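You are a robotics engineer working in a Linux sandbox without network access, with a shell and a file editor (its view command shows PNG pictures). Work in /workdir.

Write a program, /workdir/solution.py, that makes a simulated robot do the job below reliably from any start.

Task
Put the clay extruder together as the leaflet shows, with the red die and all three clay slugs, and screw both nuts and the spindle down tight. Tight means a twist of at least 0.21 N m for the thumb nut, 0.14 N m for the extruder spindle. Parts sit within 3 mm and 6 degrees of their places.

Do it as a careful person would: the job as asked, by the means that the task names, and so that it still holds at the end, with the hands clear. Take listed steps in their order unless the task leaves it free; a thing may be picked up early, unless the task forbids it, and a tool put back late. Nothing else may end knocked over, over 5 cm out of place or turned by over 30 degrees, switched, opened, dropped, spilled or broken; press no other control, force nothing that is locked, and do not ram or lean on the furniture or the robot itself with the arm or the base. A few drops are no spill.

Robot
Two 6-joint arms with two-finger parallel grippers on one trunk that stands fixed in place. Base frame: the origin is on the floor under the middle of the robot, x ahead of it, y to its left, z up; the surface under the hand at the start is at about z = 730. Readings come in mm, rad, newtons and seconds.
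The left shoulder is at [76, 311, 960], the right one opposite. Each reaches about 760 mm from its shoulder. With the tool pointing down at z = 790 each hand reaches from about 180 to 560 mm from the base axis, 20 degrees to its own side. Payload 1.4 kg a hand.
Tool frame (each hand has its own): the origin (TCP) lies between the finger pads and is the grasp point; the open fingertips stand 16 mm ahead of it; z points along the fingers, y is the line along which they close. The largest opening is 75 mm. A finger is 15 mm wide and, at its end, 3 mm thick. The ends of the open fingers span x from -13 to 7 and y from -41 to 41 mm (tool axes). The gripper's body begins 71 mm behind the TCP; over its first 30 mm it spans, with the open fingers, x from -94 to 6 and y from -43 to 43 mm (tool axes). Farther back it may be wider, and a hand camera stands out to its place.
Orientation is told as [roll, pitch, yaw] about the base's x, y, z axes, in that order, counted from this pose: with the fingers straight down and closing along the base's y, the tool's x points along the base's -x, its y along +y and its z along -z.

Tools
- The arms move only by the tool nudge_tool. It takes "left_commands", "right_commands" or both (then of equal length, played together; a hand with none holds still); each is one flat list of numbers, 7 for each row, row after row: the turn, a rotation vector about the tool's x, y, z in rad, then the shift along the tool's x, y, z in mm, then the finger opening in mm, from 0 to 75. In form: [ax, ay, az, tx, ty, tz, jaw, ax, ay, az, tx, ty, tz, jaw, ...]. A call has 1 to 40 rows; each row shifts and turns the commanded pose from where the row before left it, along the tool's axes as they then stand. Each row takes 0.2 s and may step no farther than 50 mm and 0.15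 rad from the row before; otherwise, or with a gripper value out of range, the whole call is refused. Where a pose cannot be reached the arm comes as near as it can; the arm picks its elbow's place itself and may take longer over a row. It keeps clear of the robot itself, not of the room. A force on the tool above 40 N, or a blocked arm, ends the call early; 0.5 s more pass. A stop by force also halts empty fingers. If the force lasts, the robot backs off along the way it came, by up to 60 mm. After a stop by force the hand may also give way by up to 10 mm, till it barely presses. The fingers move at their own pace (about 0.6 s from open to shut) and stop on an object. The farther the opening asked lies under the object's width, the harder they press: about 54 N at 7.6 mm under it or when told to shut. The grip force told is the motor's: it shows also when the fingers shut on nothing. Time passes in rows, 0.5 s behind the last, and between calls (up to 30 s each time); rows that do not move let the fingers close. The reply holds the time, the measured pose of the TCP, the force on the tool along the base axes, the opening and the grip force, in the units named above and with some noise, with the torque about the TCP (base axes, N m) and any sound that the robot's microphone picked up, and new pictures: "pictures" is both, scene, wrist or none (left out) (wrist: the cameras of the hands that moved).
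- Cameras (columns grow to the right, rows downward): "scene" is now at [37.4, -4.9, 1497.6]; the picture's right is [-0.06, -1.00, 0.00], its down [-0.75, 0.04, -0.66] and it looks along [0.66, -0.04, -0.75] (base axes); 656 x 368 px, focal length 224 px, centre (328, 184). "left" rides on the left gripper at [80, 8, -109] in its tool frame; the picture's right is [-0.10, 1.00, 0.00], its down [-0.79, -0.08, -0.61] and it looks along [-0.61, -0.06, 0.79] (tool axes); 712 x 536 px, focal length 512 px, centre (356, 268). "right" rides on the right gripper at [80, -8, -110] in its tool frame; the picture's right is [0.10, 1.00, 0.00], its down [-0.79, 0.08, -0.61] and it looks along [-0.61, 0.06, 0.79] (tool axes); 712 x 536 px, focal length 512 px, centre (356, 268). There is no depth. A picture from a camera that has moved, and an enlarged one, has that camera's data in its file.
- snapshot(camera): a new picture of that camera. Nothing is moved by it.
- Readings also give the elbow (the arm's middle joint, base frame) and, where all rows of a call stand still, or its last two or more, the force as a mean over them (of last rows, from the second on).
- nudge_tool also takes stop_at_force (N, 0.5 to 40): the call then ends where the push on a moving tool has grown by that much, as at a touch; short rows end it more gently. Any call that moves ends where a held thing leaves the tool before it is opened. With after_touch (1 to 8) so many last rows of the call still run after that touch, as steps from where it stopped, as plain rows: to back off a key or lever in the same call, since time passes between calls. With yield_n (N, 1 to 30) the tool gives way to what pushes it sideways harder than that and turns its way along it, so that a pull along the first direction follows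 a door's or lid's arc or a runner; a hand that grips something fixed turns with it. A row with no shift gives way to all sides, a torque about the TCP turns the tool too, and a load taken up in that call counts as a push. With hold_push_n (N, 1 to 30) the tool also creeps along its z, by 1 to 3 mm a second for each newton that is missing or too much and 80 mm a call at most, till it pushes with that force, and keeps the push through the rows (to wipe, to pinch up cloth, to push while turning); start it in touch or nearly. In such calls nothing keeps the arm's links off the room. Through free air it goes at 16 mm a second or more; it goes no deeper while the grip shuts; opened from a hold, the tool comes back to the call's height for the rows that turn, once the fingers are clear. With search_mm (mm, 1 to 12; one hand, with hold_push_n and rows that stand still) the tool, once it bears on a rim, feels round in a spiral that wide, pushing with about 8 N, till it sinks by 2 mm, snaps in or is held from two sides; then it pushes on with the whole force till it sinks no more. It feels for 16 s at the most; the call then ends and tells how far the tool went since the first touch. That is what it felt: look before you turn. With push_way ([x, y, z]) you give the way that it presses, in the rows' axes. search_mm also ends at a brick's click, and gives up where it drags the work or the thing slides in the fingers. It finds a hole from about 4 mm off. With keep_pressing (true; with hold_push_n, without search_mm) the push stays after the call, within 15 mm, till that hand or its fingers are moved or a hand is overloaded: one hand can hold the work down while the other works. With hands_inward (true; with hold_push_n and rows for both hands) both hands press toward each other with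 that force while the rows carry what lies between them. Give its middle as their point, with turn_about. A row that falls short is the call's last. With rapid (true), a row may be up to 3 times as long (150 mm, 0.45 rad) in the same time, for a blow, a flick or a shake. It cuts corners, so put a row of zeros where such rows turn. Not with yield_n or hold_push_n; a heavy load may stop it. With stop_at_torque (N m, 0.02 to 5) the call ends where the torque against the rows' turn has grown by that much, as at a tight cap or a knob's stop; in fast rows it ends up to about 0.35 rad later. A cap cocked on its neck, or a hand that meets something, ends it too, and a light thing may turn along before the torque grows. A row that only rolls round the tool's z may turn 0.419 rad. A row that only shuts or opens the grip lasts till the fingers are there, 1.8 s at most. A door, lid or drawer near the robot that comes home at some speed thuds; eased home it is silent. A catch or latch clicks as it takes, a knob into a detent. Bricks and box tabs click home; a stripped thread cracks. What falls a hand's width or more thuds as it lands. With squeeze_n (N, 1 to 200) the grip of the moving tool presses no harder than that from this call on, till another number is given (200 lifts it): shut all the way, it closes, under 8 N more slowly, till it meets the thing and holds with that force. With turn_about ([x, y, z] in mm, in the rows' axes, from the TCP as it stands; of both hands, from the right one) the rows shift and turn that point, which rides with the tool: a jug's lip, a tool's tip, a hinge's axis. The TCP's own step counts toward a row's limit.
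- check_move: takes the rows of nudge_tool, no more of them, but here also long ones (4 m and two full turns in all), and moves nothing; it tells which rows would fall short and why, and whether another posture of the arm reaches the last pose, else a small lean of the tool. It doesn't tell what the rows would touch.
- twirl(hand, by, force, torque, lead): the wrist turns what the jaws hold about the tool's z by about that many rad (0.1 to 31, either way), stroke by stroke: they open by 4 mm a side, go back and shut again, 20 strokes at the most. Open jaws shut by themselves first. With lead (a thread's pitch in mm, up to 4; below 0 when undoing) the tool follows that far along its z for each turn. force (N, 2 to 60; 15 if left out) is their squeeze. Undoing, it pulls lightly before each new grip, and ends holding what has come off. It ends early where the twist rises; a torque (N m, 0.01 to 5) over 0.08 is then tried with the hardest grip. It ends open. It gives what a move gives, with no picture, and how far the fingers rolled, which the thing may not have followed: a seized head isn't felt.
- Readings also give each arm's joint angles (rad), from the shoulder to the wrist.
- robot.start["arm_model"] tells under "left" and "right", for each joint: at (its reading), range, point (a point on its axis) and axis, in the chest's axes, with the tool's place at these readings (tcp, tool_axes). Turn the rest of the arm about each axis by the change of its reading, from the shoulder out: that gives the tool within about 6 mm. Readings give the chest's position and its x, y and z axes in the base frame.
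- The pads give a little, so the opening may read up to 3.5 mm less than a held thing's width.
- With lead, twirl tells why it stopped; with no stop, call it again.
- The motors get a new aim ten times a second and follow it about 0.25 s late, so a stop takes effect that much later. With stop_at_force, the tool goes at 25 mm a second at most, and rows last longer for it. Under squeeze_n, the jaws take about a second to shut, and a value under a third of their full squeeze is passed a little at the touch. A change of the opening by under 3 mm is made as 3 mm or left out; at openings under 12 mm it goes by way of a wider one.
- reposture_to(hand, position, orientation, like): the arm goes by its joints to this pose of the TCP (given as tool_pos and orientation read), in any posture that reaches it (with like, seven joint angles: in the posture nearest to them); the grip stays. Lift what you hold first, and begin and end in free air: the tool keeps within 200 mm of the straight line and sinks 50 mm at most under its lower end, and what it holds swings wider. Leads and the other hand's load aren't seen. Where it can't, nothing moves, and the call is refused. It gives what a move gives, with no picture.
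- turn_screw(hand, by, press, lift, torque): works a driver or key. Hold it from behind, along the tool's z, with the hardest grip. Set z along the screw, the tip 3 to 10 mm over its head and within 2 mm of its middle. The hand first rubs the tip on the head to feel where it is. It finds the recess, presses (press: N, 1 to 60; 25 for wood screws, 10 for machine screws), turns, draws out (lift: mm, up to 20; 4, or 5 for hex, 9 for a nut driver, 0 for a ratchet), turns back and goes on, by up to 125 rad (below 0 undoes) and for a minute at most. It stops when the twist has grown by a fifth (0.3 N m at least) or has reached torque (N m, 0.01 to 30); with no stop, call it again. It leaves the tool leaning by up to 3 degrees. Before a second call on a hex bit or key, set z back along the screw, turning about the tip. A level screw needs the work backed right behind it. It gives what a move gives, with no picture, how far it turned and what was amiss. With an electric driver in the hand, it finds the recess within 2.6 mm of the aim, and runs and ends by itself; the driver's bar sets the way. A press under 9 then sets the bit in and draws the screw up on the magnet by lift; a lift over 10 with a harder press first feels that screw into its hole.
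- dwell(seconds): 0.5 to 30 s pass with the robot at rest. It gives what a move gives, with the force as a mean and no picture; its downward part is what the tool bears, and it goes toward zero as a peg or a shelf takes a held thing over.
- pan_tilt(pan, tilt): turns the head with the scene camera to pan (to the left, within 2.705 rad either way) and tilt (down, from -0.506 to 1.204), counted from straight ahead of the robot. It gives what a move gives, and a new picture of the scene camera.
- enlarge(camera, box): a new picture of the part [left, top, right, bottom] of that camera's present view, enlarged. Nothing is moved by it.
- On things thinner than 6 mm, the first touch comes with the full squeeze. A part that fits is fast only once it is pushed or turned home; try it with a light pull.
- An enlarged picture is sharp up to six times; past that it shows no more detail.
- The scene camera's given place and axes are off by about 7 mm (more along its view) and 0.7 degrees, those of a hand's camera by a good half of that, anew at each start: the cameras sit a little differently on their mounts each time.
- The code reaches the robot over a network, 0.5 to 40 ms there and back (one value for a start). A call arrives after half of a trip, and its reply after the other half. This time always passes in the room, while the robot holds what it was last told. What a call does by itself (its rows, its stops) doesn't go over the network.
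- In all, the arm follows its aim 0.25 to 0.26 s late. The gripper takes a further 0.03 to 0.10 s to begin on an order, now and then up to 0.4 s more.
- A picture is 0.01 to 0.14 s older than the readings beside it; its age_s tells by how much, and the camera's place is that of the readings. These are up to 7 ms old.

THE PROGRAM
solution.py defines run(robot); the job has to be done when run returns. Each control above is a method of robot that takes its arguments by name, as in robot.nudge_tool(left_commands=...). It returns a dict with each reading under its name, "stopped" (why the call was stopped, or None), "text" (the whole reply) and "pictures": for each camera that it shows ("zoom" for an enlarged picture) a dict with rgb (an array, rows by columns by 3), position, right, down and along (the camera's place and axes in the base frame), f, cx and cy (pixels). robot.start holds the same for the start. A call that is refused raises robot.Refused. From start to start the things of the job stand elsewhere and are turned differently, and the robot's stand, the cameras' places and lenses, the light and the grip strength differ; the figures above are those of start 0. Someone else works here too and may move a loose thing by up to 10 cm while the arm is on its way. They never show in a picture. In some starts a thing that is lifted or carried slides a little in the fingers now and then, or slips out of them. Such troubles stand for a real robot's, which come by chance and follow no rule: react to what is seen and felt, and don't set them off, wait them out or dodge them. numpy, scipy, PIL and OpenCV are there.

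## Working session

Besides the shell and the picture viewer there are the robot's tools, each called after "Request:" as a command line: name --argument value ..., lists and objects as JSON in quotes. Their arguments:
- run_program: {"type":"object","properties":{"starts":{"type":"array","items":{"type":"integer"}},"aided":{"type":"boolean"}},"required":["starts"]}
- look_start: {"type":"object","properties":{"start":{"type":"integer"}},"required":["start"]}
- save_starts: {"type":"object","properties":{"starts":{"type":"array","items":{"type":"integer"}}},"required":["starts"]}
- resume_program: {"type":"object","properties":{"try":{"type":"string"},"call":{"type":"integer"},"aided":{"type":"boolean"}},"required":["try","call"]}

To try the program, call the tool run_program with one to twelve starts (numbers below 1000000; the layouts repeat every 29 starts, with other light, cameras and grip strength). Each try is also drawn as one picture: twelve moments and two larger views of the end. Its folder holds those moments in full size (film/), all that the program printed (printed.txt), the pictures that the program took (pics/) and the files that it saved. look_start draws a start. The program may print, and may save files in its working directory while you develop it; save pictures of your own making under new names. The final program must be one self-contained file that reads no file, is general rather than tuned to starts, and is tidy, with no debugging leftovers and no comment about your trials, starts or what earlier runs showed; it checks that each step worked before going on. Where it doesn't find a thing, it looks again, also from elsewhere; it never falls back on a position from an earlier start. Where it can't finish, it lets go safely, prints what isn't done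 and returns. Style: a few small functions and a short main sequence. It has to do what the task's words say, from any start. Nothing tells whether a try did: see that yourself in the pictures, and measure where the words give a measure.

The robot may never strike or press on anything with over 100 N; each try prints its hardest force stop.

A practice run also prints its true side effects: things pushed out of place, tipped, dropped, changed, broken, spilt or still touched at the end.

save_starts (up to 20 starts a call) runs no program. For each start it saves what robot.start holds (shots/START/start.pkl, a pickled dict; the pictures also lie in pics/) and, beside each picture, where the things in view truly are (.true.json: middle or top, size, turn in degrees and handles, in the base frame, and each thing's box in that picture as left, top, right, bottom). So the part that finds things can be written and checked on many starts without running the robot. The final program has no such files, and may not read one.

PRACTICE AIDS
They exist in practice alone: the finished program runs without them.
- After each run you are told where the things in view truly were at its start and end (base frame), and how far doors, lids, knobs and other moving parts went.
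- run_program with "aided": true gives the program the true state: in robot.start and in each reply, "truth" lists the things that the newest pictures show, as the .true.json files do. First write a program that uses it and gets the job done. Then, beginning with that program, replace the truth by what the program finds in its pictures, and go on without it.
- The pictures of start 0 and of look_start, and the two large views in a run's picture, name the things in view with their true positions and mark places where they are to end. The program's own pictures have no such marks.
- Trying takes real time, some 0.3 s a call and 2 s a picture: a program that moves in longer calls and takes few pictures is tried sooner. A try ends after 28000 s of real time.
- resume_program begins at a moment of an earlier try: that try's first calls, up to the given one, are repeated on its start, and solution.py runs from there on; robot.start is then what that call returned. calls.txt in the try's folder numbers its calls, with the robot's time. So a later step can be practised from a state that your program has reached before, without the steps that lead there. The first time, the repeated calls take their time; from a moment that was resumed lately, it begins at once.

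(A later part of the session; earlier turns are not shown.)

```bash
cd /workdir && cat src/survey.py src/plan.py
```

```text
from calib import *


# ---------------------------------------------------------------- finding things

Look = collections.namedtuple("Look", "count solid colour leeway tilts")  # one solid's colour against the table's; degrees
ANY_TILT = (0, 15, 30, 48, 68, 90, 115, 145, 180)
LOOKS = {
    "board": Look(1, 0, (-0.22, 0.3, 0.06), (0.2, 0.1, 0.05), (0,)),
    "stand": Look(1, 0, (-0.75, -1.0, 0.19), (0.4, 0.4, 0.15), (0,)),
    "leaflet": Look(1, 1, (-0.9, -0.8, 0.1), (0.4, 0.4, 0.15), (0,)),
    "holder": Look(1, 0, (-0.35, 0.55, 0.1), (0.4, 0.12, 0.05), (0,)),
    "green die": Look(1, 0, (-0.65, -0.56, 0.95), (0.5, 0.5, 0.3), (0, 25)),
    "yellow die": Look(1, 0, (-0.27, 1.7, 0.9), (0.5, 0.5, 0.3), (0, 25)),
    "spindle": Look(1, 2, (-0.67, 1.3, -0.6), (0.5, 0.5, 0.3), (0, 70, 78, 86, 94)),
    "die": Look(1, 0, (-0.67, 1.4, -0.67), (0.5, 0.5, 0.3), ANY_TILT[:6]),
    "yoke": Look(1, 0, (-0.75, -0.9, 0.19), (0.4, 0.45, 0.15), (0, 25, 90, 165)),
    "barrel": Look(1, 1, (-0.7, 0.05, 0.02), (0.4, 0.2, 0.05), (0, 15, 82, 90, 98, 180)),
    "piston": Look(1, 0, (0.1, -0.2, -0.01), (0.25, 0.08, 0.04), ANY_TILT),
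    "slug": Look(3, 0, (-0.6, -0.02, -0.03), (0.25, 0.1, 0.04), ANY_TILT[:6]),
    "nut": Look(2, 1, (-1.0, -0.3, -0.07), (0.45, 0.1, 0.05), ANY_TILT),
}
ROUND = ("holder", "green die", "yellow die", "die", "barrel", "piston", "slug", "nut")
SUPPORTS = ("table", "board")
BEVELS, LIKELY, SURE = 0.25, 0.16, 0.25
CELL = 4.0
GRID = np.stack(np.meshgrid(np.arange(200, 830, CELL), np.arange(-600, 600, CELL), [TABLE_Z + 20], indexing="ij"), -1)[:, :, 0]


def resting_axes(kind):
    """The ways in which a thing of this kind may lie."""
    return [turn(Z, yaw) @ turn(X, tilt_ * DEG) for tilt_ in LOOKS[kind].tilts
            for yaw in np.linspace(0, 2 * np.pi, int(24 * np.sin(tilt_ * DEG)) + 1 if kind in ROUND else 60, endpoint=False)]


@functools.cache
def painted(kind):
    """Some points within the solid that has the kind's colour."""
    corners = SHAPES[kind].solids[LOOKS[kind].solid].edges()[:, 0]
    points = np.random.default_rng(0).dirichlet(np.full(len(corners), 3 / len(corners)), 30) @ corners
    return points - points.mean(0) + corners.mean(0)


@functools.cache
def girth(kind):
    """How much outline a thing of this kind usually shows."""
    return outline(Thing(kind, np.eye(4), resting=False), np.array([-400, 200, 800]), BEVELS)[2].sum()


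def oddness(thing):
    """Things mostly stand upright, except the spindle."""
    return 0.0 if thing.kind == "spindle" else 0.03 * tilt(thing.pose)


def missing(world, kind):
    return LOOKS[kind].count - sum(t.kind == kind for t in world.things)


def ground(world, points):
    """The height of the table or the board under each point."""
    level = points * [1, 1, 0] + (TABLE_Z + BOARD_THICKNESS / 2) * Z
    return TABLE_Z + BOARD_THICKNESS * sum(np.clip(0.3 - t.distance(level) / 1.5, 0, 1) for t in world.things if t.kind == "board")


def rested(world, thing, eye, tipping):
    """The thing, slid along the line of sight, and tipped by steps of so many degrees, till it lies on the ground."""
    ray, around = (thing.middle - eye) / (thing.middle - eye)[2], np.linspace(0, 2 * np.pi, 16, endpoint=False)
    tips = np.r_[np.zeros((1, 6)), np.c_[np.zeros((16, 3)), np.cos(around), np.sin(around), np.zeros(16)]] * DEG
    for share in (0, 1, 1, 1, 0.6, 0.6, 0.3, 0.3, 0.15, 0.15, 0.07, 0.03):
        poses = motion(tips[:17 if tipping else 1] * share * tipping, thing.middle) @ thing.pose
        points = apply(poses, thing.shape.points)
        rise = ((TABLE_Z if thing.kind == "board" else ground(world, points)) - points[..., 2]).max(1)
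        thing = thing.at(shifted(poses[rise.argmin()], 0.6 * rise.min() * ray))
    return thing


class Search:
    """Looks for things in one picture."""

    def __init__(self, world, view):
        self.world, self.view, self.pixels = world, view, view.project(GRID)
        self.bare = view.frames(GRID)
        self.cover(view.blockers + world.things)
        self.away = np.maximum(sum(t.distance(GRID) for t in world.things if t.kind == "board"), np.zeros(self.bare.shape))
        table = lookup(view.colours, self.pixels) - np.multiply.outer(ground(world, GRID) > TABLE_Z, LOOKS["board"].colour)
        self.colours = view.colours - np.median(table[self.bare & (self.away < 80)], axis=0).astype(np.float32)

    def cover(self, things):
        self.bare[self.bare] = unhidden(GRID[self.bare], self.view.eye, [t for t in things if t.kind not in SUPPORTS], depth=-2)

    def likeness(self, kind, pixels):
        return np.exp(-0.25 * norm((lookup(self.colours, pixels) - LOOKS[kind].colour) / LOOKS[kind].leeway) ** 2)

    def seeds(self, kind):
        """Places that have the kind's colour and edges around, best first."""
        size = np.sqrt(np.prod(painted(kind)[:, :2].std(0))) / CELL
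        edges = lookup(norm(self.view.edge_map(4)), self.pixels)
        like = self.likeness(kind, self.pixels) * (1 - self.likeness("board", self.pixels)) * self.bare
        merit = cv2.GaussianBlur(like, (0, 0), size) - 0.4 * cv2.GaussianBlur(like, (0, 0), 3 * size)
        merit *= cv2.GaussianBlur(edges * self.bare, (0, 0), 1.5 * size) / (1 + (self.away / 100) ** 2)
        for _ in range(LOOKS[kind].count + 5):
            seed = GRID[np.unravel_index(np.argmax(merit * self.bare), merit.shape)]
            merit[norm(GRID - seed) < 3 * size * CELL] = 0
            yield seed

    def guesses(self, kind, seed, count=5):
        """The poses near a seed whose outlines and colour match best, and the best upright one."""
        view, shape, rng = self.view, SHAPES[kind], np.random.default_rng(0)
        scale, ray = view.f / norm(seed - view.eye), (seed - view.eye) / (seed - view.eye)[2]
        blur = min((2.5, 4, 6, 10), key=lambda b: abs(b - 0.07 * shape.radius * scale))
        steps = np.arange(-10, 11) * 1.2 * blur / scale
        shifts = np.array([s for s in itertools.product(steps, steps, [0]) if np.hypot(*s[:2]) < 0.7 * shape.radius])
        offsets, found = view.project(seed + shifts)[:, None] - view.project(seed), []
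        for axes in resting_axes(kind):
            inner = apply(axes, painted(kind))
            height = TABLE_Z + BOARD_THICKNESS / 2 - apply(axes, shape.points)[:, 2].min() + inner[:, 2].mean()
            thing = Thing(kind, shifted(axes, seed + ray * (height - seed[2]) - inner.mean(0)), resting=False)
            points, tangents, weights = outline(thing, view.eye, BEVELS)
            i = rng.choice(len(points), 120, p=weights / weights.sum())
            i = i[~thing.hides(points[i], view.eye)]
            support = edge_support(view, view.project(points[i]) + offsets, edge_normals(view, points[i], tangents[i]), blur)
            merit = ((support - 0.25).sum(1) / 120 * weights.sum() / girth(kind) - oddness(thing)
                     + 0.3 * self.likeness(kind, view.project(apply(thing.pose, painted(kind))) + offsets).mean(1))
            found.append((merit.max(), shifted(thing.pose, shifts[merit.argmax()])))
        things = [Thing(kind, T) for _, T in sorted(found, key=lambda f: -f[0])]
        return things[:count] + [t for t in things if tilt(t.pose) < DEG and t not in things[:count]][:1]

    def evidence(self, thing):
        """How much the edges and the colour in the picture speak for a thing."""
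        view, others, inner = self.view, [t for t in self.world.things if t is not thing], apply(thing.pose, painted(thing.kind))
        points, tangents, weights = visible_edges(view, [thing.in_the_air()], others, BEVELS)
        if not len(points):
            return 0.0
        pixels, normals = view.project(points)[None], edge_normals(view, points, tangents)
        contrast = abs(self.likeness(thing.kind, pixels + 2 * normals) - self.likeness(thing.kind, pixels - 2 * normals))
        support = np.maximum(edge_support(view, pixels, normals, 1.5), contrast)[0]
        seen = view.frames(inner) & unhidden(inner, view.eye, [t for t in others if t.kind not in SUPPORTS] + view.blockers)
        colour = self.likeness(thing.kind, view.project(inner)[None])[0] @ seen / (seen.sum() + 3)
        return (support - 0.3) @ weights / girth(thing.kind) * min(colour / 0.6, 1)

    def polished(self, thing, tipping, leaning):
        """The thing, laid onto the picture and onto the ground."""
        others, size = [t for t in self.world.things if t is not thing], thing.shape.radius / 30
        for share in (1, 0.3):
            thing = rested(self.world, thing, self.view.eye, tipping)
            spread = spread_of([2 + size, 2 + size, 0.01], [leaning, leaning, 4]) * share
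            found = fit([self.view], [thing.in_the_air()], spread, others, edges_of=functools.partial(visible_edges, bevels=BEVELS), guessing=share * size > 2)
            thing = thing.at(found.move @ thing.pose)
        return thing

    def best_of(self, guesses):
        """The evidence for the best pose near these guesses, and the thing at that pose. Steady poses are preferred."""
        tries = [(self.polished(t, 0, 0.01), 0.0) for t in guesses if len(LOOKS[t.kind].tilts) == 1]
        if not tries:
            tries = [(self.polished(t, 8, 1), 0.0) for t in guesses] + [(self.polished(t, 0, 5), 0.1) for t in guesses[:3]]
        scores = [self.evidence(thing) - oddness(thing) - doubt for thing, doubt in tries]
        return max(scores), tries[np.argmax(scores)][0]

    def board_guess(self):
        """The pose at which the board covers the most of its colour."""
        woody, yaws = self.likeness("board", self.pixels), np.arange(0, 180, 3) * DEG
        offsets = np.mgrid[-90:91, -90:91, 1:2][..., 0].transpose(1, 2, 0) * CELL
        shapes = [np.float32(Thing("board", turn(Z, yaw)).distance(offsets) < 0) for yaw in yaws]
        covers = np.array([cv2.filter2D(woody, -1, shape / shape.sum(), borderType=cv2.BORDER_CONSTANT) for shape in shapes])
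        k, i, j = np.unravel_index(covers.argmax(), covers.shape)
        return Thing("board", turn(Z, yaws[k], GRID[i, j] - SHAPES["board"].middle))

    def find(self, kind):
        """Adds the missing things of a kind to the world."""
        def add(thing):
            if missing(self.world, kind) and all(t.distance(thing.middle) > 3 for t in self.world.things if t.kind not in SUPPORTS):
                self.world.things.append(thing)
                self.cover([thing])

        unsure = []
        for seed in self.seeds(kind):
            if not missing(self.world, kind):
                return
            score, thing = self.best_of([self.board_guess()] if kind == "board" else self.guesses(kind, seed))
            log(kind, seed, score, thing)
            if score > SURE:
                add(thing)
            elif score > LIKELY:
                unsure.append((score, thing))
        for _, thing in sorted(unsure, key=lambda f: -f[0]):
            add(thing)
from survey import *


# ---------------------------------------------------------------- choosing grips

Grip = collections.namedtuple("Grip", "width lowest squeeze")  # lowest: the fingertips' height over the part's foot
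GRIPS = {"die": Grip(46, 5.5, 30), "barrel": Grip(55, 58, 40), "slug": Grip(38, 8, 6), "piston": Grip(22, 11, 30),
         "yoke": Grip(30, 2.5, 40), "nut": Grip(29, 4, 30), "spindle": Grip(45, 84, 200)}
PAD = pose((0, 0, 9))  # the middle of the fingertips' pads
PITCHES = np.r_[-90:-40:10, -40:-20:5, -20:40:10, 40:60:5, 60:101:10] * DEG
BACKS = ((0, 4), (12, 7), (30, 10), (55, 12), (85, 12), (120, 12))  # mm back from a grip, and the gap wanted there
Way = collections.namedtuple("Way", "merit grip back")


def grip_poses(kind, pitch, yaw, shallower=0.0):
    """Tool poses in a part's axes: the fingers close across its axis, and lean against it by the pitch."""
    height = GRIPS[kind].lowest + shallower + 6.5 * (abs(np.cos(pitch)) + abs(np.sin(pitch)))
    return turn(Z, yaw, np.multiply.outer(height, Z)) @ turn(Y, -pitch) @ pose(axes=DOWN) @ inv(PAD)


def grip_table(kind):
    """All grips of a part. Those of one row differ only by a turn that the part doesn't mind."""
    pitch, shallower = (v.reshape(-1, 1) for v in np.meshgrid(PITCHES, [0, 2.5]))
    return grip_poses(kind, pitch, np.arange(0, 360, 180 if kind == "yoke" else 10) * DEG, shallower)


def backed(tool, distance):
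    return tool @ pose((0, 0, -distance))


def ways_out(arm, tools, opening, least, ignore=(), limit=0.2):
    """For each tool pose: how easily (0 to 1) the open hand backs out of it, and how far it must go to be clear."""
    merit, back, live = np.ones(len(tools)), np.zeros(len(tools)), np.arange(len(tools))
    for distance, wanted in BACKS:
        q = arm.joints(backed(tools[live], distance))
        merit[live] = np.minimum(merit[live], joint_room(q) / 0.2)
        live, q = live[merit[live] > limit], q[merit[live] > limit]
        if not len(live):
            break
        gaps = arm.clearance(q, opening, ignore=ignore, enough=18.0)
        merit[live], back[live] = np.minimum(merit[live], gaps / wanted), distance
        live = live[(merit[live] > limit) & ((gaps < 18) | (distance < least))]
    merit[live] = 0
    return np.where(merit > limit, merit, 0), back


def best_ways(arm, kind, place, grips, opening, least, ignore=(), hover=0.0):
    """For each row of grips, the best one for a part at this place."""
    tools = (place @ grips).reshape(-1, 4, 4)
    merit, back = ways_out(arm, tools, opening, least, ignore)
    if hover:
        good = np.flatnonzero(merit)
        above, further = ways_out(arm, shifted(tools[good], hover * Z), GRIPS[kind].width, least, ignore)
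        merit[good], back[good] = np.minimum(merit[good], above), np.maximum(back[good], further)
    ease = 0.1 * np.minimum(joint_room(arm.joints(tools)), 0.8) - 0.03 * abs(arm.joints(tools)[:, 5])
    merit, back = (merit + (merit > 0) * ease).reshape(grips.shape[:2]), back.reshape(grips.shape[:2])
    return [Way(merit[row, i], grips[row, i], back[row, i]) for row, i in enumerate(merit.argmax(1))]
```

```bash
cd /workdir && cat src/job.py src/screw.py
```

```text
from plan import *


# ---------------------------------------------------------------- handling a part

def refit(world, views, group, spread, least=0.4):
    """Corrects the poses of a rigid group of things, if the pictures bear it out."""
    found = fit(views, group, spread, [t for t in world.things if t not in group])
    log('  refit', group[0].kind, round(found.score, 2), gap(pose(group[0].middle), found.move @ pose(group[0].middle)) / [1, 1, 1, DEG, DEG, DEG])
    if found.score >= least:
        for thing in group:
            thing.pose = found.move @ thing.pose
    return found.score >= least


def choose(world, part, goal, hover):
    """The arm and the ways to take a part and to put it at the goal with one and the same grip."""
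    grips, width, choices = grip_table(part.kind), GRIPS[part.kind].width, []
    for arm in world.arms:
        puts = best_ways(arm, part.kind, goal, grips, width + 4, 30, [part, arm.other], hover)
        rows = [row for row, put in enumerate(puts) if put.merit]
        takes = best_ways(arm, part.kind, part.pose, grips[rows], width + 14, 55, [arm.other]) if rows else []
        choices += [(min(take.merit, puts[row].merit) + 0.2 * (take.merit + puts[row].merit) - 0.15 * (row >= len(PITCHES)), arm, take, puts[row])
                    for row, take in zip(rows, takes) if take.merit]
    return max(choices, key=lambda c: c[0]) if choices else None


def see_load(arm, view):
    """Corrects where the load sits in the fingers."""
    held = arm.load.at(arm.tool @ arm.load.pose)
    pad = apply(arm.tool @ PAD, np.zeros(3))
    axes = arm.tool[:3, :3]
    found = fit([view], [held], spread_of([2.5, 0.5, 2.5], [0.7, 4, 0.7], axes), arm.world.things, pivot=pad)
    log('  load', round(found.score, 2), gap(pose(pad), found.move @ pose(pad)) @ np.kron(np.eye(2), axes) / [1, 1, 1, DEG, DEG, DEG])
    if found.score < 0.35:
        raise Trouble(f"the {held.kind} isn't in the fingers as it should be")
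    arm.load.pose = inv(arm.tool) @ found.move @ held.pose


def take(arm, part, way):
    world, grip = arm.world, GRIPS[part.kind]
    arm.set_jaw(grip.width + 14)
    arm.travel(arm.joints(backed(part.pose @ way.grip, way.back)))
    if not refit(world, [arm.view(part.points, 20)], [part], spread_of([4, 4, 2], [1.5, 1.5, 2 if part.kind == "yoke" else 0.01], part.pose[:3, :3])):
        raise Trouble(f"the {part.kind} isn't where it was")
    tool = part.pose @ way.grip
    arm.glide(backed(tool, 10))
    log('  miss', gap(arm.tool, backed(tool, 10))[:3])
    arm.glide(tool, 4)
    log('  miss', gap(arm.tool, tool)[:3])
    arm.settle(tool)
    log('  miss', gap(arm.tool, tool)[:3])
    before = arm.tool
    arm.set_jaw(0, squeeze_n=grip.squeeze)
    log('  moved', gap(before, arm.tool)[:3], arm.opening)
    if abs(arm.opening - grip.width) > 4:
        raise Trouble(f"the fingers didn't close on the {part.kind}")
    world.things.remove(part)
    arm.load = Thing(part.kind, inv(arm.tool) @ part.pose, resting=False)
    arm.load.pose[1, 3] -= apply(arm.load.pose, inv(part.pose)[:3] @ (tool @ PAD)[:, 3])[1]
    arm.glide(shifted(arm.tool, 30 * Z), 6)
    see_load(arm, arm.view(arm.held.points))


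def tool_for(arm, goal, like):
    """The tool pose that holds the load at the goal, turned about the goal's axis to be nearest the given one."""
    held = inv(goal) @ like @ arm.load.pose
    if arm.load.kind == "yoke":
        angle = np.pi * (held[0, 0] < 0)
    else:
        angle = np.arctan2(held[1, 0] - held[0, 1], held[0, 0] + held[1, 1])
    return goal @ turn(Z, angle) @ inv(arm.load.pose)


def mounted(world):
    return [world.one("stand")] + [t for t in world.things if not t.resting]


def near_points(things, place, radius):
    points = np.concatenate([t.points for t in things])
    return points[norm(points - place) < radius]


def telling(sight, things, others, direction, place, radius):
    """How well the edges that a camera sees near a place show a shift in this direction."""
    points, tangents, weights = visible_edges(sight, things, others)
    across = unit(np.cross(tangents, points - sight.eye)) @ direction
    return (weights * across ** 2 * (norm(points - place) < radius)).sum()


def watch(arm, seat, depth):
    """Sends the free hand to where its camera best sees the load shift in this direction."""
    world, free, held = arm.world, arm.other, arm.held
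    group, loose = mounted(world), [t for t in world.things if t.resting and t.kind not in ("stand", "board", "table")]
    foot = held.pose[:3, 3]
    if free.jaw < OPEN:
        free.set_jaw(OPEN)
    choices = np.r_[[free.q], viewpoints(free, (foot + seat[:3, 3]) / 2, 200, 380, 35)]
    lines = free.camera_at(choices)[:, :3, 3] - foot
    promise = 2 * norm(np.cross(unit(lines), depth)) - norm(lines) / 1000 - norm((choices - free.q) * TRAVEL) / 3000

    def worth(i):
        sight = free.sight(choices[i])
        seen = min(telling(sight, [held], group + loose, depth, foot, 60), telling(sight, group, loose + [held], depth, seat[:3, 3], 70))
        return promise[i] + np.log(min(seen, 60) + 0.1) + 0.3 * (i == 0)

    best = max([0, *np.argsort(-promise)[:120:3]], key=worth)
    log('  watch', len(choices), best, promise[best], np.exp(worth(best) - promise[best]), lines[best])
    if best:
        free.travel(choices[best], margin=30)


def anchor(world, view, place, others=(), leave_out=None):
    """Corrects a picture's camera pose by the stand. Tells whether enough of the stand shows for that."""
    group = [t for t in mounted(world) if t is not leave_out]
    found = fit([view], group, spread_of(2, 0.4), [*others, *(t for t in world.things if t not in group)], pivot=place)
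    firm = np.linalg.eigvalsh(inv(inv(found.firmness + inv(spread_of(2, 0.4)) ** 2)[:3, :3])) ** -0.5
    log('  anchor', view.owner.name, round(found.score, 2), gap(pose(place), found.move @ pose(place)) / [1, 1, 1, DEG, DEG, DEG], firm)
    if found.score < 0.45 or firm[1] > 0.5:
        return False
    view.move(inv(found.move))
    return True


def sight_load(arm, seat):
    """Where the load truly is, as two pictures from different sides show it against the stand."""
    world = arm.world
    points = np.r_[arm.held.points, near_points(mounted(world), seat[:3, 3], 70)]
    view = arm.view(points)
    see_load(arm, view)
    views = [view] if anchor(world, view, seat[:3, 3], [arm.held]) else []
    tool = view.pose @ inv(arm.mount)
    pad, held = (tool @ PAD)[:3, 3], arm.load.at(tool @ arm.load.pose)
    for _ in range(4):
        watch(arm, seat, unit(seat[:3, 3] - (views or [view])[-1].eye))
        view = arm.other.view(points)
        if anchor(world, view, seat[:3, 3], [held]):
            views.append(view)
        if len(views) == 2:
            break
    else:
        raise Trouble("the stand isn't where it was")
    found = fit(views, [held], spread_of(2, [0.7, 2, 0.7], tool[:3, :3]), world.things, pivot=pad)
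    log('  load2', round(found.score, 2), gap(pose(pad), found.move @ pose(pad)) @ np.kron(np.eye(2), tool[:3, :3]) / [1, 1, 1, DEG, DEG, DEG])
    if found.score < 0.4:
        raise Trouble(f"the {held.kind} isn't in the fingers as it should be")
    return found.move @ held.pose


def twin(kind, goal, like):
    """The goal, turned about its axis as the part allows, to be nearest the given pose."""
    T = inv(goal) @ like
    return goal @ turn(Z, np.pi * (T[0, 0] < 0) if kind == "yoke" else np.arctan2(T[1, 0] - T[0, 1], T[0, 0] + T[1, 1]))


def bring(arm, seat, way, hover):
    """Brings the load over its seat. Gives the tool pose at which it will sit there."""
    tool = tool_for(arm, seat, seat @ way.grip)
    arm.travel(arm.joints(backed(shifted(tool, hover * Z), way.back)))
    see_load(arm, arm.view(arm.held.points))
    arm.glide(shifted(tool_for(arm, seat, tool), hover * Z), 8)
    for _ in range(3):
        seen = sight_load(arm, seat)
        log('  truth', true_of(arm.world, arm.load.kind, seen[:3, 3]), apply(seen, arm.load.shape.middle), tilt(seen) / DEG)
        tool = twin(arm.load.kind, seat, seen) @ inv(seen) @ arm.tool
        miss = gap(arm.tool, shifted(tool, hover * Z))
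        if norm(miss[:2]) < 3 and norm(miss[3:]) < 2 * DEG:
            break
        arm.glide(shifted(tool, hover * Z), 4)
    return tool


def lower(arm, tool, hover, lead_in, press=4.0):
    """Goes down in short steps. Tells how far over its place the load came to rest."""
    for height in np.linspace(hover, lead_in, int((hover - lead_in) / 2.5) + 2)[1:]:
        arm.glide(shifted(tool, height * Z), 3)
        log('  lower', height, gap(tool, arm.tool) / [1, 1, 1, DEG, DEG, DEG], arm.reading("wrist_force"))
    for _ in range(3):
        if norm(gap(tool, arm.tool)[:2]) > 0.7:
            arm.glide(shifted(tool, lead_in * Z), 3)
            log('  lower', gap(tool, arm.tool) / [1, 1, 1, DEG, DEG, DEG], arm.reading("wrist_force"))
    arm.glide(shifted(tool, -press * Z), 1.5)
    log('  lower', gap(tool, arm.tool) / [1, 1, 1, DEG, DEG, DEG], arm.reading("wrist_force"))
    return gap(tool, arm.tool)[2]


def let_go(arm, back):
    part = arm.load.at(arm.tool @ arm.load.pose)
    here = arm.tool
    arm.set_jaw(arm.opening + 5)
    log('  opened', gap(here, arm.tool)[:3])
    arm.load = None
    arm.world.things.append(part)
    arm.glide(backed(here, back), 6)
    return part
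from job import *


# ---------------------------------------------------------------- screwing a part down

Thread = collections.namedtuple("Thread", "lead length torque")  # mm a turn, mm from first bite to tight, N m to stop at
THREADS = {"nut": Thread(1.25, 7.5, 0.4), "spindle": Thread(2.0, 13.0, 0.3)}
STROKE_GAP = 13  # how much wider than the knob the fingers open between strokes


class Arc:
    """The hand's way round a knob, with the arm's errors along it."""

    def __init__(self, arm, part, pitch, yaws, entry):
        self.arm, self.part, self.pitch, self.yaws, self.entry = arm, part, pitch, yaws, entry
        self.errors = np.zeros((3, 6))

    def tools(self, index=slice(None), drop=0.0):
        place, share = shifted(self.part.pose, -drop * Z), np.linspace(0, 2, len(self.yaws))
        errors = np.column_stack([np.interp(share, range(3), column) for column in self.errors.T])
        return (motion(errors, place[:3, 3]) @ place @ grip_poses(self.part.kind, self.pitch, self.yaws))[index]

    @property
    def here(self):
        return np.argmin(norm(gap(self.tools(), self.arm.tool)[:, 3:]))

    def sweep(self, end, drop=0.0, stride=2, **options):
        index = np.linspace(self.here, end, abs(end - self.here) // stride + 2).round().astype(int)[1:]
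        return self.arm.drive(self.arm.joints(self.tools(index, drop)), touching=True, **options)

    def error_here(self):
        """Looks at the arm's error at this posture, and at how far down the part has come."""
        world, part = self.arm.world, self.part
        view = self.arm.view(np.r_[part.points, near_points(mounted(world), part.pose[:3, 3], 90)])
        anchor(world, view, part.middle, leave_out=part)
        found = fit([view], [part], spread_of([0.7, 0.7, 1.5], [1, 1, 20 * (part.kind == "spindle")]), [t for t in world.things if t is not part])
        if found.score < 0.35:
            raise Trouble(f"the {part.kind} isn't on its thread")
        log('  part', round(found.score, 2), gap(part.pose, found.move @ part.pose) / [1, 1, 1, DEG, DEG, DEG], part.middle, true_of(world, part.kind, part.middle), true_of(world, 'stand', part.middle))
        part.pose = shifted(part.pose, 0.5 * (apply(found.move, part.middle) - part.middle)[2] * Z)
        return gap(part.pose, self.arm.camera_at(self.arm.q) @ inv(view.pose) @ part.pose)


def longest_arc(world, part):
    """The arm, pitch and range of headings (clockwise) that give the longest stroke."""
    opening, best = GRIPS[part.kind].width + STROKE_GAP, (0, None)
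    for arm, pitch in itertools.product(world.arms, np.arange(20, 81, 10) * DEG):
        yaws = heading(part.middle - shoulder(arm.side)) - heading(part.pose[:3, 0]) + np.arange(128, -129, -4) * DEG
        tools, free = part.pose @ grip_poses(part.kind, pitch, yaws), np.ones(len(yaws), bool)
        for drop in (0, THREADS[part.kind].length):
            q = arm.joints(shifted(tools, -drop * Z))
            free &= joint_room(q) > 0.1
            free[free] = arm.clearance(q[free], opening, ignore=[part, arm.other], enough=10) > 2
        run = max(np.split(np.flatnonzero(free), np.flatnonzero(np.diff(np.flatnonzero(free)) > 1) + 1), key=len)
        if len(run) - pitch * 3 > max(best[0], 8):
            merit, back = ways_out(arm, tools[run], opening, 30, [arm.other])
            if merit.any():
                best = len(run) - pitch * 3, Arc(arm, part, pitch, yaws[run], (merit.argmax(), back[merit.argmax()]))
    if not best[1]:
        raise Trouble(f"no hand can turn the {part.kind}")
    return best[1]


def screw_down(world, part):
    """Turns a part that sits on its thread, stroke by stroke, until it is tight."""
    arc, thread = longest_arc(world, part), THREADS[part.kind]
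    arm, last, opening, (entry, back) = arc.arm, len(arc.yaws) - 1, GRIPS[part.kind].width + STROKE_GAP, arc.entry
    log('ARC', arm.name, arc.pitch / DEG, last * 4, arc.entry)
    park(arm.other)
    arm.set_jaw(opening)
    arm.travel(arm.joints(backed(arc.tools(entry), back)))
    arc.errors[:] = arc.error_here()
    arm.glide(arc.tools(entry), 6)
    for station in (2, 1):
        arc.sweep(station * last // 2)
        arc.errors[station] = arc.error_here()
    stops = 0
    for stroke in range(int(1.5 * thread.length / thread.lead * 90 / last) + 6):
        arc.sweep(0)
        change = arc.error_here() - arc.errors[0]
        arc.errors += change * (0.5 if stroke else np.eye(3, 1))
        log('  errors', arc.errors[:, :3].ravel())
        arm.glide(arc.tools(0))
        arm.set_jaw(0, squeeze_n=200 if stops else 22)
        whole = arc.sweep(last, drop=1.5, stride=1 if stops else 2, stop_at_torque=thread.torque if stops else 0.2)
        turned = arc.yaws[0] - arc.yaws[arc.here]
        arm.set_jaw(opening)
        part.pose = shifted(part.pose, -thread.lead * turned / (2 * np.pi) * Z)
        log('  STROKE', stroke, whole, turned / DEG)
        stops = 0 if whole else stops + 1
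        if stops > 2 and turned < 15 * DEG:
            break
    arc.sweep(entry)
    arm.glide(backed(arm.tool, back), 6)
    if stops < 3:
        raise Trouble(f"the {part.kind} doesn't come tight")
```

```bash
cd /workdir && for f in dev/common.py dev/exp6.py dev/exp9.py dev/exp10.py dev/exp11.py dev/exp12.py dev/offline.py dev/feas2.py dev/scenes.py dev/tsurvey.py tools/build.py tools/dv.py tools/lg.sh tools/ts.sh tools/mont.py; do echo "#### $f"; cat $f; done; ls runs; df -h . | tail -1
```

```text
#### dev/common.py
from screw import *
import pickle, time, traceback
np.set_printoptions(suppress=True, precision=2, linewidth=200)
LOG = []
LOGF = open('log.txt', 'w') if __name__ != 'common' else None
def log(*a):
    print(*a, file=LOGF, flush=True)
class Proxy:
    def __init__(s, robot): s._r = robot; s.start = robot.start; s.Refused = robot.Refused; s.n = 0; s.truth = robot.start.get('truth')
    def keep(s, picture): pickle.dump((picture, s.truth, s.last), open(f'mosaic_{s.n}.pkl', 'wb')); return s.n
    def __getattr__(s, name):
        def f(**k):
            t = time.time(); r = getattr(s._r, name)(**k); s.n += 1
            LOG.append((name, k, {a: (b if a != 'pictures' else {c: {x: y for x, y in p.items() if x != 'rgb'} for c, p in b.items()}) for a, b in r.items()}))
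            if r.get('truth'): s.truth = r['truth']
            if 'left_tool_pos' in r: s.last = {a: b for a, b in r.items() if a != 'pictures'}
            h = 'left' if 'left_commands' in k or k.get('hand') == 'left' or k.get('camera') == 'left' else 'right'
            o = {a: (len(b) // 7 if 'commands' in a else b) for a, b in k.items()}
            extra = ' | '.join(l for l in r['text'].split('\n') if not l.startswith(('clock','left_','right_','chest','head pan','truth')) and 'joints allow' not in l)[:400]
            log(f"#{s.n} {name} {o} t={r.get('clock')} {r.get(h+'_tool_pos')} F{r.get(h+'_wrist_force')} M{r.get(h+'_wrist_torque')} o={r.get(h+'_opening')} g={r.get(h+'_finger_force')} {r.get('stopped')} {extra} [{time.time()-t:.1f}s]")
            return r
        return f
def truth_things(truth):
    out = []
    for t in truth:
        k = t['name'].split()[-1]
        if k not in SHAPES or k == 'leaflet': continue
        T = turn(Z, t['yaw'] * DEG, t['centre']) @ pose((0, 0, -t['size'][2] / 2))
        th = Thing(k, T); th.tilt = t['tilt']; out.append(th)
        if k == 'board': out.append(Thing('holder', T @ pose((287, -37, 12))))
    return out
def truth_world(w):
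    w.things = truth_things(w.robot.truth + [t for t in w.robot.start['truth'] if not any(t['name'] == u['name'] and norm(np.subtract(t['centre'], u['centre'])) < 9 for u in w.robot.truth)]) + [Thing('table', pose((600, 0, 730)))]
    b = w.one('board').pose[:3, 3]
    w.things.append(Thing('leaflet', pose(b + [200, -100, 0])))
def mk(p, yaw=0, pitch=0, roll=0):
    return turn(Z, yaw * DEG, p) @ turn(Y, -pitch * DEG) @ turn(X, roll * DEG) @ pose(axes=DOWN)
def park(arm):
    if norm(arm.tool[:3, 3] - [270, 450 * arm.side, 1000]) > 15: arm.travel(arm.joints(mk([270, 450 * arm.side, 1000], 35 * arm.side)))
def show(T): return f"{T[:3,3]} z{T[:3,2]/DEG} yaw {heading(T[:3,0])/DEG:.1f}"
def run(robot):
    p = Proxy(robot)
    try: main(p)
    except Exception: print(traceback.format_exc()[-900:])
    pickle.dump(LOG, open('log.pkl', 'wb'))
def setup(robot, arms=(0, 1)):
    w = World(robot)
    for a in w.arms: park(a)
    v = w.head.view(); truth_world(w)
    cal = Calibration(w)
    for th in cal.anchors: cal.anchors[th] = (cal.anchors[th][0], spread_of([.3, .3, .1], [.05, .05, .3]))
    log(cal.add(w.head.view(w.one('stand').points, 100)))
    for i in arms:
        t = time.process_time(); calibrate(cal, w.arms[i]); park(w.arms[i])
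        log('cal', time.process_time() - t, w.arms[i].errors, norm(cal.misses(cal.x)))
    pickle.dump(([a.errors for a in w.arms], [a.mount for a in w.arms], w.head.errors), open('cal.pkl', 'wb'))
    return w
def checkpoint(w, tag):
    n = w.robot.n; lens = lambda o: dict(o.lens, rgb=o.lens['rgb'].shape)
    pickle.dump(([(a.errors, a.mount, a.jaw, a.load and (a.load.kind, a.load.pose)) for a in w.arms], w.head.errors,
                 [(t.kind, t.pose, t.resting, t.__dict__.get('tag')) for t in w.things], n, [lens(o) for o in (w.head, *w.arms)], [a.aim for a in w.arms]), open(f'state_{tag}.pkl', 'wb'))
    log('CHECKPOINT', tag, n)
def restore(robot, path):
    arms, head, things, n, *lens = pickle.load(open('/workdir/runs/' + path, 'rb'))
    first = robot.start; robot.n = n
    if lens: pics = {k: dict(l, rgb=np.zeros(l['rgb'], np.uint8)) for k, l in zip(('scene', 'left', 'right'), lens[0])}
    else: pics = pickle.load(open('/workdir/shots/%s/start.pkl' % path.split('start')[1].split('/')[0], 'rb'))['pictures']
    robot.start = dict(first, pictures=pics)
    w = World(robot); robot.start = first; w.head.errors = head
    for a, (e, m, j, l) in zip(w.arms, arms): a.errors, a.mount, a.jaw, a.load = e, m, j, l and Thing(*l, resting=False)
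    for a, aim in zip(w.arms, lens[1] if len(lens) > 1 else ()): a.aim = aim
    for k, T, r, tag in things: w.things.append(Thing(k, T, resting=r)); w.things[-1].tag = tag
    return w
def true_of(w, kind, near):
    c = [t for t in w.robot.truth or [] if t['name'].endswith(kind)]
    if c:
        t = min(c, key=lambda t: norm(np.subtract(t['centre'], near))); return t['centre'], t['yaw'], t['tilt']
#### dev/exp6.py
def arc_of(arm, kind, place, pitch, opening):
    yaw = np.arange(-180, 180, 5) * DEG + heading(place[:3, 3] - shoulder(arm.side)) - heading(place[:3, 0])
    q = arm.joints(place @ grip_poses(kind, pitch, yaw)); ok = joint_room(q) > 0.1
    ok[ok] = arm.clearance(q[ok], opening, enough=10) > 3
    i = np.flatnonzero(ok); runs = np.split(i, np.flatnonzero(np.diff(i) > 1) + 1); r = max(runs, key=len)
    return yaw[r[-1]], yaw[r[0]]

def local_error(arm, place, kind):
    """The shift from the true frame to this arm's frame at this posture."""
    w = arm.world; part = Thing(kind, place)
    v = anchored_view(arm, np.r_[part.points, near_points(mounted(w), place[:3, 3], 90)], [part])
    fix = arm.camera_at(arm.q) @ inv(v.pose)
    return gap(place, fix @ place)
def arc_tools(place, kind, pitch, yaws, fixes):
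    known = sorted(fixes); e = np.array([np.interp(yaws, known, [fixes[k][i] for k in known]) for i in range(6)]).T
    return motion(e, place[:3, 3]) @ place @ grip_poses(kind, pitch, yaws)
def sweep(arm, place, kind, pitch, a, b, fixes, rate=0.14, **opt):
    n = int(abs(b - a) / rate) + 1
    tools = arc_tools(place, kind, pitch, np.linspace(a, b, n + 1)[1:], fixes)
    ok = arm.drive(arm.joints(tools), **opt)
    log('   miss', gap(tools[-1], arm.tool) / [1, 1, 1, DEG, DEG, DEG])
    return ok
def yaw_now(arm, place, near):
    h = heading((inv(place) @ arm.tool)[:3, 1]) - np.pi / 2
    return near + (h - near + np.pi) % (2 * np.pi) - np.pi
def main(robot):
    w = restore(robot, '021_start22/state_nut_hover.pkl'); st = w.one('stand')
    arm = w.arms[1]; kind = 'nut'; pitch = 40 * DEG
    seat = st.pose @ pose((56, 0, 181.5))
    a, b = 190 * DEG, 44 * DEG
    seen = sight_load(arm, seat); tool = twin(kind, seat, seen) @ inv(seen) @ arm.tool
    lower(arm, tool, 10, 4.5)
    park(arm.other)
    a0 = yaw_now(arm, seat, a); fixes = {a0: gap(seat, pose(arm.held.pose[:3, 3], seat[:3, :3]))}; log(fixes)
    sweep(arm, shifted(seat, -3 * Z), kind, pitch, a0, a0 - 50 * DEG, fixes, touching=True)
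    arm.glide(shifted(arm.aimed, 3 * Z), touching=True)
    arm.set_jaw(42); arm.load = None; fixes = {}; here = a0 - 50 * DEG
    for y in (b, (a + b) / 2, a):
        sweep(arm, seat, kind, pitch, here, y, {0: np.zeros(6)}); here = y
        fixes[y] = local_error(arm, seat, kind); log('FIX', y / DEG, fixes[y] / [1, 1, 1, DEG, DEG, DEG], true_of(w, kind, seat[:3, 3]), true_of(w, 'stand', seat[:3, 3]))
    place = seat
    for k in range(20):
        arm.settle(arc_tools(place, kind, pitch, np.array([a]), fixes)[0], 1.2); t0 = arm.tool
        arm.set_jaw(0); log('   shut', gap(t0, arm.tool)[:3])
        done = not sweep(arm, shifted(place, -1.5 * Z), kind, pitch, a, b, fixes, touching=True, stop_at_torque=0.2)
        if done: break
        arm.set_jaw(42)
        place = shifted(place, (a - b) / 2 / np.pi * -1.25 * Z)
        sweep(arm, place, kind, pitch, b, a, fixes, touching=True)
        arm.view(place[None, :3, 3], 60); log('  truth', true_of(w, kind, seat[:3, 3]), true_of(w, 'stand', seat[:3, 3]), place[2, 3] + 9.5)
    arm.view(place[None, :3, 3], 60); log('  truth', true_of(w, kind, seat[:3, 3]), true_of(w, 'stand', seat[:3, 3]), yaw_now(arm, place, b) / DEG)
    checkpoint(w, 'nut_stop')
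#### dev/exp9.py
def arc_of(arm, kind, place, pitch, opening):
    yaw = np.arange(-180, 180, 5) * DEG + heading(place[:3, 3] - shoulder(arm.side)) - heading(place[:3, 0])
    q = arm.joints(place @ grip_poses(kind, pitch, yaw)); ok = joint_room(q) > 0.1
    ok[ok] = arm.clearance(q[ok], opening, enough=10) > 3
    i = np.flatnonzero(ok); runs = np.split(i, np.flatnonzero(np.diff(i) > 1) + 1); r = max(runs, key=len)
    return yaw[r[-1]], yaw[r[0]]

def local_error(arm, place, kind):
    """The shift from the true frame to this arm's frame at this posture."""
    w = arm.world; part = Thing(kind, place)
    v = anchored_view(arm, np.r_[part.points, near_points(mounted(w), place[:3, 3], 90)], [part])
    fix = arm.camera_at(arm.q) @ inv(v.pose)
    return gap(place, fix @ place)
def arc_tools(place, kind, pitch, yaws, fixes):
    known = sorted(fixes); e = np.array([np.interp(yaws, known, [fixes[k][i] for k in known]) for i in range(6)]).T
    return motion(e, place[:3, 3]) @ place @ grip_poses(kind, pitch, yaws)
def sweep(arm, place, kind, pitch, a, b, fixes, rate=0.14, **opt):
    n = int(abs(b - a) / rate) + 1
    tools = arc_tools(place, kind, pitch, np.linspace(a, b, n + 1)[1:], fixes)
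    ok = arm.drive(arm.joints(tools), **opt)
    log('   miss', gap(tools[-1], arm.tool) / [1, 1, 1, DEG, DEG, DEG])
    return ok
def yaw_now(arm, place, near):
    h = heading((inv(place) @ arm.tool)[:3, 1]) - np.pi / 2
    return near + (h - near + np.pi) % (2 * np.pi) - np.pi
def main(robot):
    w = restore(robot, '022_start22/state_nut_stop.pkl'); st = w.one('stand')
    arm = w.arms[1]; kind = 'nut'; c = np.array([470., -91, 925]); place = st.pose @ pose((56, 0, 174)); pitch = 40 * DEG; fixes = {0: np.array([.5, 0, 0, .006, -.006, 0])}
    a = 150 * DEG
    for torque, rate in ((0.15, .05), (0.2, .05), (0.25, .05), (0.3, .05), (0.35, .05), (0.4, .05), (0.5, .05), (0.6, .07), (0.8, .1), (1.2, .14)):
        arm.set_jaw(42)
        sweep(arm, place, kind, pitch, yaw_now(arm, place, a), a, fixes)
        arm.settle(arc_tools(place, kind, pitch, np.array([a]), fixes)[0], 1.0)
        arm.set_jaw(0, squeeze_n=200)
        ok = sweep(arm, place, kind, pitch, a, a - 70 * DEG, fixes, rate, touching=True, stop_at_torque=torque)
        arm.view(c[None], 60); log('  T', torque, ok, round((a - yaw_now(arm, place, a)) / DEG, 1), arm.reading('wrist_torque'), arm.reading('wrist_force'), true_of(w, kind, c), true_of(w, 'stand', c))
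#### dev/exp10.py
def step(w, part, seat, hover, lead_in):
    kind = part.kind
    merit, arm, a, b = choose(w, part, seat, hover)
    log('STEP', kind, arm.name, merit, a.merit, b.merit, a.back, b.back, 'pitch', np.arctan2(-a.grip[2, 0], -a.grip[2, 2]) / DEG, show(part.pose @ a.grip))
    park(arm.other)
    take(arm, part, a); log('  truth', true_of(w, kind, arm.tool[:3, 3]), arm.held.middle, tilt(arm.held.pose) / DEG)
    checkpoint(w, f'{kind}_taken')
    tool = bring(arm, seat, b, hover)
    lower(arm, tool, hover, lead_in)
    seen = sight_load(arm, seat); log('  truth', true_of(w, kind, arm.tool[:3, 3]), apply(seen, arm.load.shape.middle), tilt(seen) / DEG)
    arm.glide(shifted(arm.aimed, 2.5 * Z), touching=True)
    part = let_go(arm, b.back); part.pose = seat
    arm.view(part.points); log('  truth', true_of(w, kind, part.middle), part.middle)
    checkpoint(w, f'{kind}_on')
    screw_down(w, part)
    checkpoint(w, f'{kind}_done')
def main(robot):
    w = restore(robot, '022_start22/state_nut_stop.pkl'); st = w.one('stand'); arm = w.arms[1]
    arm.set_jaw(42); arm.glide(backed(arm.tool, 40)); w.things.append(Thing('nut', st.pose @ pose((56, 0, 174)), resting=False))
    step(w, [t for t in w.things if t.kind == 'nut' and t.resting][0], st.pose @ pose((-56, 0, 181.5)), 12, 4.5)
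    sp = w.one('spindle'); R = np.array([[.68, .7, .2], [-.03, .3, -.95], [-.73, .65, .22]]); sp.pose = pose((343, -333, 745), rot(rotvec(R))) @ pose((0, 0, -50.5))
    step(w, sp, st.pose @ pose((0, 0, 165)), 25, 17)
#### dev/exp11.py
def main(robot):
    w = restore(robot, '026_start22/state_spindle_in.pkl'); st = w.one('stand'); arm = w.arms[1]
    seat = st.pose @ pose((0, 0, 169))
    arm.glide(shifted(arm.tool, -1 * Z), touching=True)
    part = let_go(arm, 40); part.pose = twin('spindle', seat, part.pose)
    arm.other.view(); log('  truth', true_of(w, 'spindle', part.middle), part.middle)
    checkpoint(w, 'spindle_on')
    screw_down(w, part)
    checkpoint(w, 'spindle_done')
    arm.view(); log('  truth', true_of(w, 'spindle', part.middle), true_of(w, 'piston', part.middle), part.middle)
#### dev/exp12.py
def main(robot):
    w = World(robot); w.things = [Thing('clutter', pose((720, 0, 730)), Shape(Solid((700, 1200), 0, 200), spacing=200))]
    for a in w.arms: park(a)
    w.head.lens = w.call('pan_tilt', pan=0, tilt=0.95)['pictures']['scene']; truth = robot.truth
    w.head.mosaic(np.array([(x, y, z) for x in (260, 720) for y in (-500, 500) for z in (730, 800)]))
    pickle.dump((w.head.lens, truth), open('overview.pkl', 'wb'))
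    w.call('pan_tilt', pan=2.5, tilt=-0.4)
#### dev/offline.py
import sys,json,pickle,time,builtins;sys.path.insert(0,'/workdir/src');sys.path.insert(0,'/workdir/dev');sys.path.insert(0,'/workdir/tools')
builtins.log=print
from common import *
class Still:
    def __init__(s,run,n=None):
        L=pickle.load(open(f'/workdir/runs/{run}/log.pkl','rb'));s.L=L
        s.start=[r for _,_,r in L[:n] if 'left_tool_pos' in r][-1]
def offline(run,tag,n=None): return restore(Still(run,n),f'{run}/state_{tag}.pkl')
#### dev/feas2.py
import sys;sys.path.insert(0,'/workdir/dev')
from feas import *
P=np.array([-20,-10,0,10,20,30,40,50,60,70,80,90])
print(P)
for n in map(int,sys.argv[1:]):
    w=World(Fake(n));truth_world(w);st=w.one('stand');w.things=[t for t in w.things if t.kind in('stand','board','table','leaflet')]
    w.things+=[Thing(k,st.pose@pose((0,0,z))) for k,z in(('barrel',57),('yoke',159))]
    print('START',n,st.pose[:2,3],round(heading(st.pose[:3,0])/DEG))
    for kind,x,z in(('nut',56,180),('nut',-56,180),('spindle',0,160)):
        goal=st.pose@pose((x,0,z));out=f'  {kind:8s}'
        for a in w.arms:
            out+=' |'
            for p in P:
                yaw=np.arange(0,360,5)*DEG
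                q=a.joints(goal@grip_poses(kind,p*DEG,yaw));ok=joint_room(q)>0.08
                if ok.any(): ok[ok]=a.clearance(q[ok],GRIPS[kind].width+8,enough=10)>3
                run=best=0
                for v in np.r_[ok,ok]: run=run+1 if v else 0;best=max(best,run)
                out+=f'{min(best,72)*5:4d}'
        print(out)
        w.things.append(Thing(kind,st.pose@pose((x,0,z-7))))
#### dev/scenes.py
import sys,glob,pickle,builtins,time,os
sys.path[:0]=['/workdir/src','/workdir/dev','/workdir/tools']
builtins.log=lambda *a:None
from common import *
from dv import draw,tile
class Fake:
    def __init__(s,start): s.start=start;s.truth=start['truth']
def scene(n,calibrated=True):
    f=sorted(glob.glob(f'/workdir/runs/02[89]_start{n}/overview.pkl')+glob.glob(f'/workdir/runs/030_start{n}/overview.pkl'))[-1]
    pic,_,last=pickle.load(open(glob.glob(os.path.dirname(f)+'/mosaic_*')[0],'rb'));lens,truth=pickle.load(open(f,'rb'))
    st=pickle.load(open(f'/workdir/shots/{n}/start.pkl','rb'))
    w=World(Fake(dict(st,truth=truth)));w.readings=last;w.head.lens=lens
    x0,y0=round(328-pic['cx']/4),round(184-pic['cy']/4);rgb=pic['rgb'].astype(np.float32)
    for j in range(rgb.shape[0]//368):
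        for i in range(rgb.shape[1]//656):
            rgb[j*368:j*368+368,i*656:i*656+656]=exposed_like(rgb[j*368:j*368+368,i*656:i*656+656],lens['rgb'][y0+92*j:y0+92*j+92,x0+164*i:x0+164*i+164])
    pic['rgb']=rgb;v=View(pic,w.head,told_pose(pic),w.robot_parts());w.true=truth_things(truth);w.truth=truth
    if not any(t.kind=='board' for t in w.true): w.true+=[t for t in truth_things(json.load(open(f'/workdir/shots/{n}/pics/000_scene.true.json'))['things']) if t.kind in('board','holder')]
    if calibrated:
        c=f'/tmp/head{n}.pkl'
        if not os.path.exists(c):
            flat=[t for t in w.true if getattr(t,'tilt',0)==0 and t.kind!='leaflet']
            r=fit([v],flat,spread_of([7,7,9],.7,v.pose[:3,:3]),pivot=v.eye);P=inv(r.move)@v.pose
            pickle.dump(gap(np.eye(4),inv(v.pose)@P)/Head.ERRORS,open(c,'wb'))
        w.head.errors=pickle.load(open(c,'rb'));v.pose=w.head.camera_at(v.stance,w.head.errors)
    return w,v
import json
HAVE=[0,1,2,3,4,5,6,7,8,9,10,11,14,24]
#### dev/tsurvey.py
import sys;sys.path.insert(0,'/workdir/dev')
from scenes import *
def compare(w):
    out=[]
    for t in w.true:
        c=[o for o in w.things if o.kind.endswith(t.kind)]
        if not c: out.append(f'NO {t.kind}');continue
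        mid=apply(t.pose,t.shape.middle);o=min(c,key=lambda o:norm(o.middle-mid));d=o.middle-mid;e=tilt(o.pose)/DEG
        if t.kind in('die','slug'):e=min(e,180-e)
        e-=getattr(t,'tilt',0)
        if norm(d)>4 or abs(e)>6: out.append(f'{t.kind} d{norm(d):.0f} tilt {getattr(t,"tilt",0)}{e:+.0f}')
    if not any(t.kind=='leaflet' for t in w.things): out.append('NO leaflet')
    return '; '.join(out)
if __name__=='__main__':
  ims=[];stats={}
  for n in [int(a) for a in sys.argv[1:] if a!='-v'] or HAVE:
    w,v=scene(n);w.things=[Thing('table',pose((600,0,730)))];t0=time.process_time();rec=[]
    builtins.log=lambda *a:rec.append(a)
    import survey;survey.log=builtins.log
    Search(w,v).find('board');s=Search(w,v)
    for k in LOOKS: s.find(k)
    print(n,f'{time.process_time()-t0:.0f}s',compare(w),'| rejected',' '.join(f'{k}:{a:.2f}' for k,_,a,t in rec if t not in w.things and a>.1))
    for k,_,a,t in rec:
        if t in w.things and any(norm(t.middle-o.middle)<10 for o in w.true) or k=='leaflet' and t in w.things: stats.setdefault(k,[]).append(a)
    im=draw(v,w.things[1:],1);p=v.project(w.true[0].middle).astype(int);x=np.clip(p[0]-650,0,im.shape[1]-1300)
    cv2.imwrite(f'/tmp/s{n}.png',im[:620,x:x+1300])
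  print({k:(np.min(v,0).round(2).tolist(),np.median(v,0).round(2).tolist()) for k,v in stats.items()})
#### tools/build.py
import sys,re
"""build.py main.py [final]: concatenates the modules into solution.py"""
import os
order=['geom','kin','vision','arm','calib','survey','plan','job','screw']
out=[]
names=[f'/workdir/src/{n}.py' for n in order if os.path.exists(f'/workdir/src/{n}.py')]+sys.argv[1:]
for n in names:
    s=re.sub(r'^from \w+ import \*\n','',open(n).read(),flags=re.M).strip('\n')
    out.append(s)
open('/workdir/solution.py','w').write('\n\n\n'.join(out)+'\n')
compile(open('/workdir/solution.py').read(),'solution.py','exec');print('built',sum(o.count('\n')+3 for o in out),'lines')
#### tools/dv.py
import sys,json,glob,pickle,os,time
sys.path.insert(0,'/workdir/src')
from arm import *
np.set_printoptions(suppress=True,precision=2,linewidth=200)
class Fixed:
    errors=None
    def camera_at(s,T,e): return T
def mkview(rgb,T,f=512,blockers=()): return View(dict(rgb=rgb,f=f,cx=rgb.shape[1]/2,cy=rgb.shape[0]/2),Fixed(),T,list(blockers))
def loadpic(path):
    pic=json.load(open(path.replace('.png','.json')));pic['rgb']=cv2.imread(path)[...,::-1].copy();return pic
def draw(v,things,scale=1,others=(),im=None,col=None,gamma=1):
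    if im is None: im=cv2.resize(((np.clip(v.smooth[...,::-1]-14,0,255)/255.)**gamma*255).astype(np.uint8),None,fx=scale,fy=scale,interpolation=cv2.INTER_CUBIC)
    for t in things:
        p,d,w=visible_edges(v,[t],[o for o in list(things)+list(others) if o is not t])
        for q in (v.project(p)+.5)*scale-.5: cv2.circle(im,tuple(np.round(q*16).astype(int)),13,col or (0,255,0),-1,cv2.LINE_AA,4)
    return im
def tile(ims,cols,out='/tmp/m.png'):
    h=max(i.shape[0] for i in ims);w=max(i.shape[1] for i in ims);rows=(len(ims)+cols-1)//cols
    M=np.zeros((rows*h,cols*w,3),np.uint8)
    for k,i in enumerate(ims): M[k//cols*h:k//cols*h+i.shape[0],k%cols*w:k%cols*w+i.shape[1]]=i
    cv2.imwrite(out,M)
#### tools/lg.sh
#!/bin/bash
# compact view of a run's log: lg.sh run [first line]
tail -n +${2:-1} /workdir/runs/$1/log.txt | grep -v -E "^#[0-9]+ (snapshot|enlarge)" | sed -E "s/nudge_tool \{'(l|r)[a-z]+_commands': /\1/; s/ None  ?\[.*//; s/, /,/g" | cut -c1-${3:-200}
#### tools/ts.sh
export OMP_NUM_THREADS=1; cd /workdir; (python dev/tsurvey.py ${1:-0 1 2 3 4 5 6} > /tmp/o1 2>&1 &  python dev/tsurvey.py ${2:-7 8 9 10 11 14 24} > /tmp/o2 2>&1; wait); cat /tmp/o1 /tmp/o2 | cut -c1-400
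#### tools/mont.py
import sys,cv2,numpy as np
# mont.py out cols scale files...
out,cols,sc=sys.argv[1],int(sys.argv[2]),float(sys.argv[3])
ims=[cv2.imread(f) for f in sys.argv[4:]]
ims=[cv2.resize(i,None,fx=sc,fy=sc,interpolation=cv2.INTER_AREA if sc<1 else cv2.INTER_CUBIC) for i in ims]
h=max(i.shape[0] for i in ims);w=max(i.shape[1] for i in ims)
rows=(len(ims)+cols-1)//cols
M=np.zeros((rows*h,cols*w,3),np.uint8)
for k,(i,f) in enumerate(zip(ims,sys.argv[4:])):
    y,x=k//cols*h,k%cols*w
    M[y:y+i.shape[0],x:x+i.shape[1]]=i
    cv2.putText(M,f[-26:],(x+2,y+12),0,0.4,(0,255,255),1)
cv2.imwrite(out,M)
003_start0
004_start0
005_start0
006_start0
007_start0
007_start10
007_start14
007_start22
007_start28
007_start7
008_start14
009_start14
010_start14
011_start14
012_start14
013_start14
014_start22
015_start22
016_start22
017_start22
018_start22
019_start22
020_start22
021_start22
022_start22
023_start22
024_start22
025_start22
026_start22
027_start22
028_start14
028_start24
029_start0
029_start1
029_start10
029_start11
029_start2
029_start3
029_start4
029_start5
029_start6
029_start7
029_start8
029_start9
/dev/vda        252G  2.4G   79G   3% /
```

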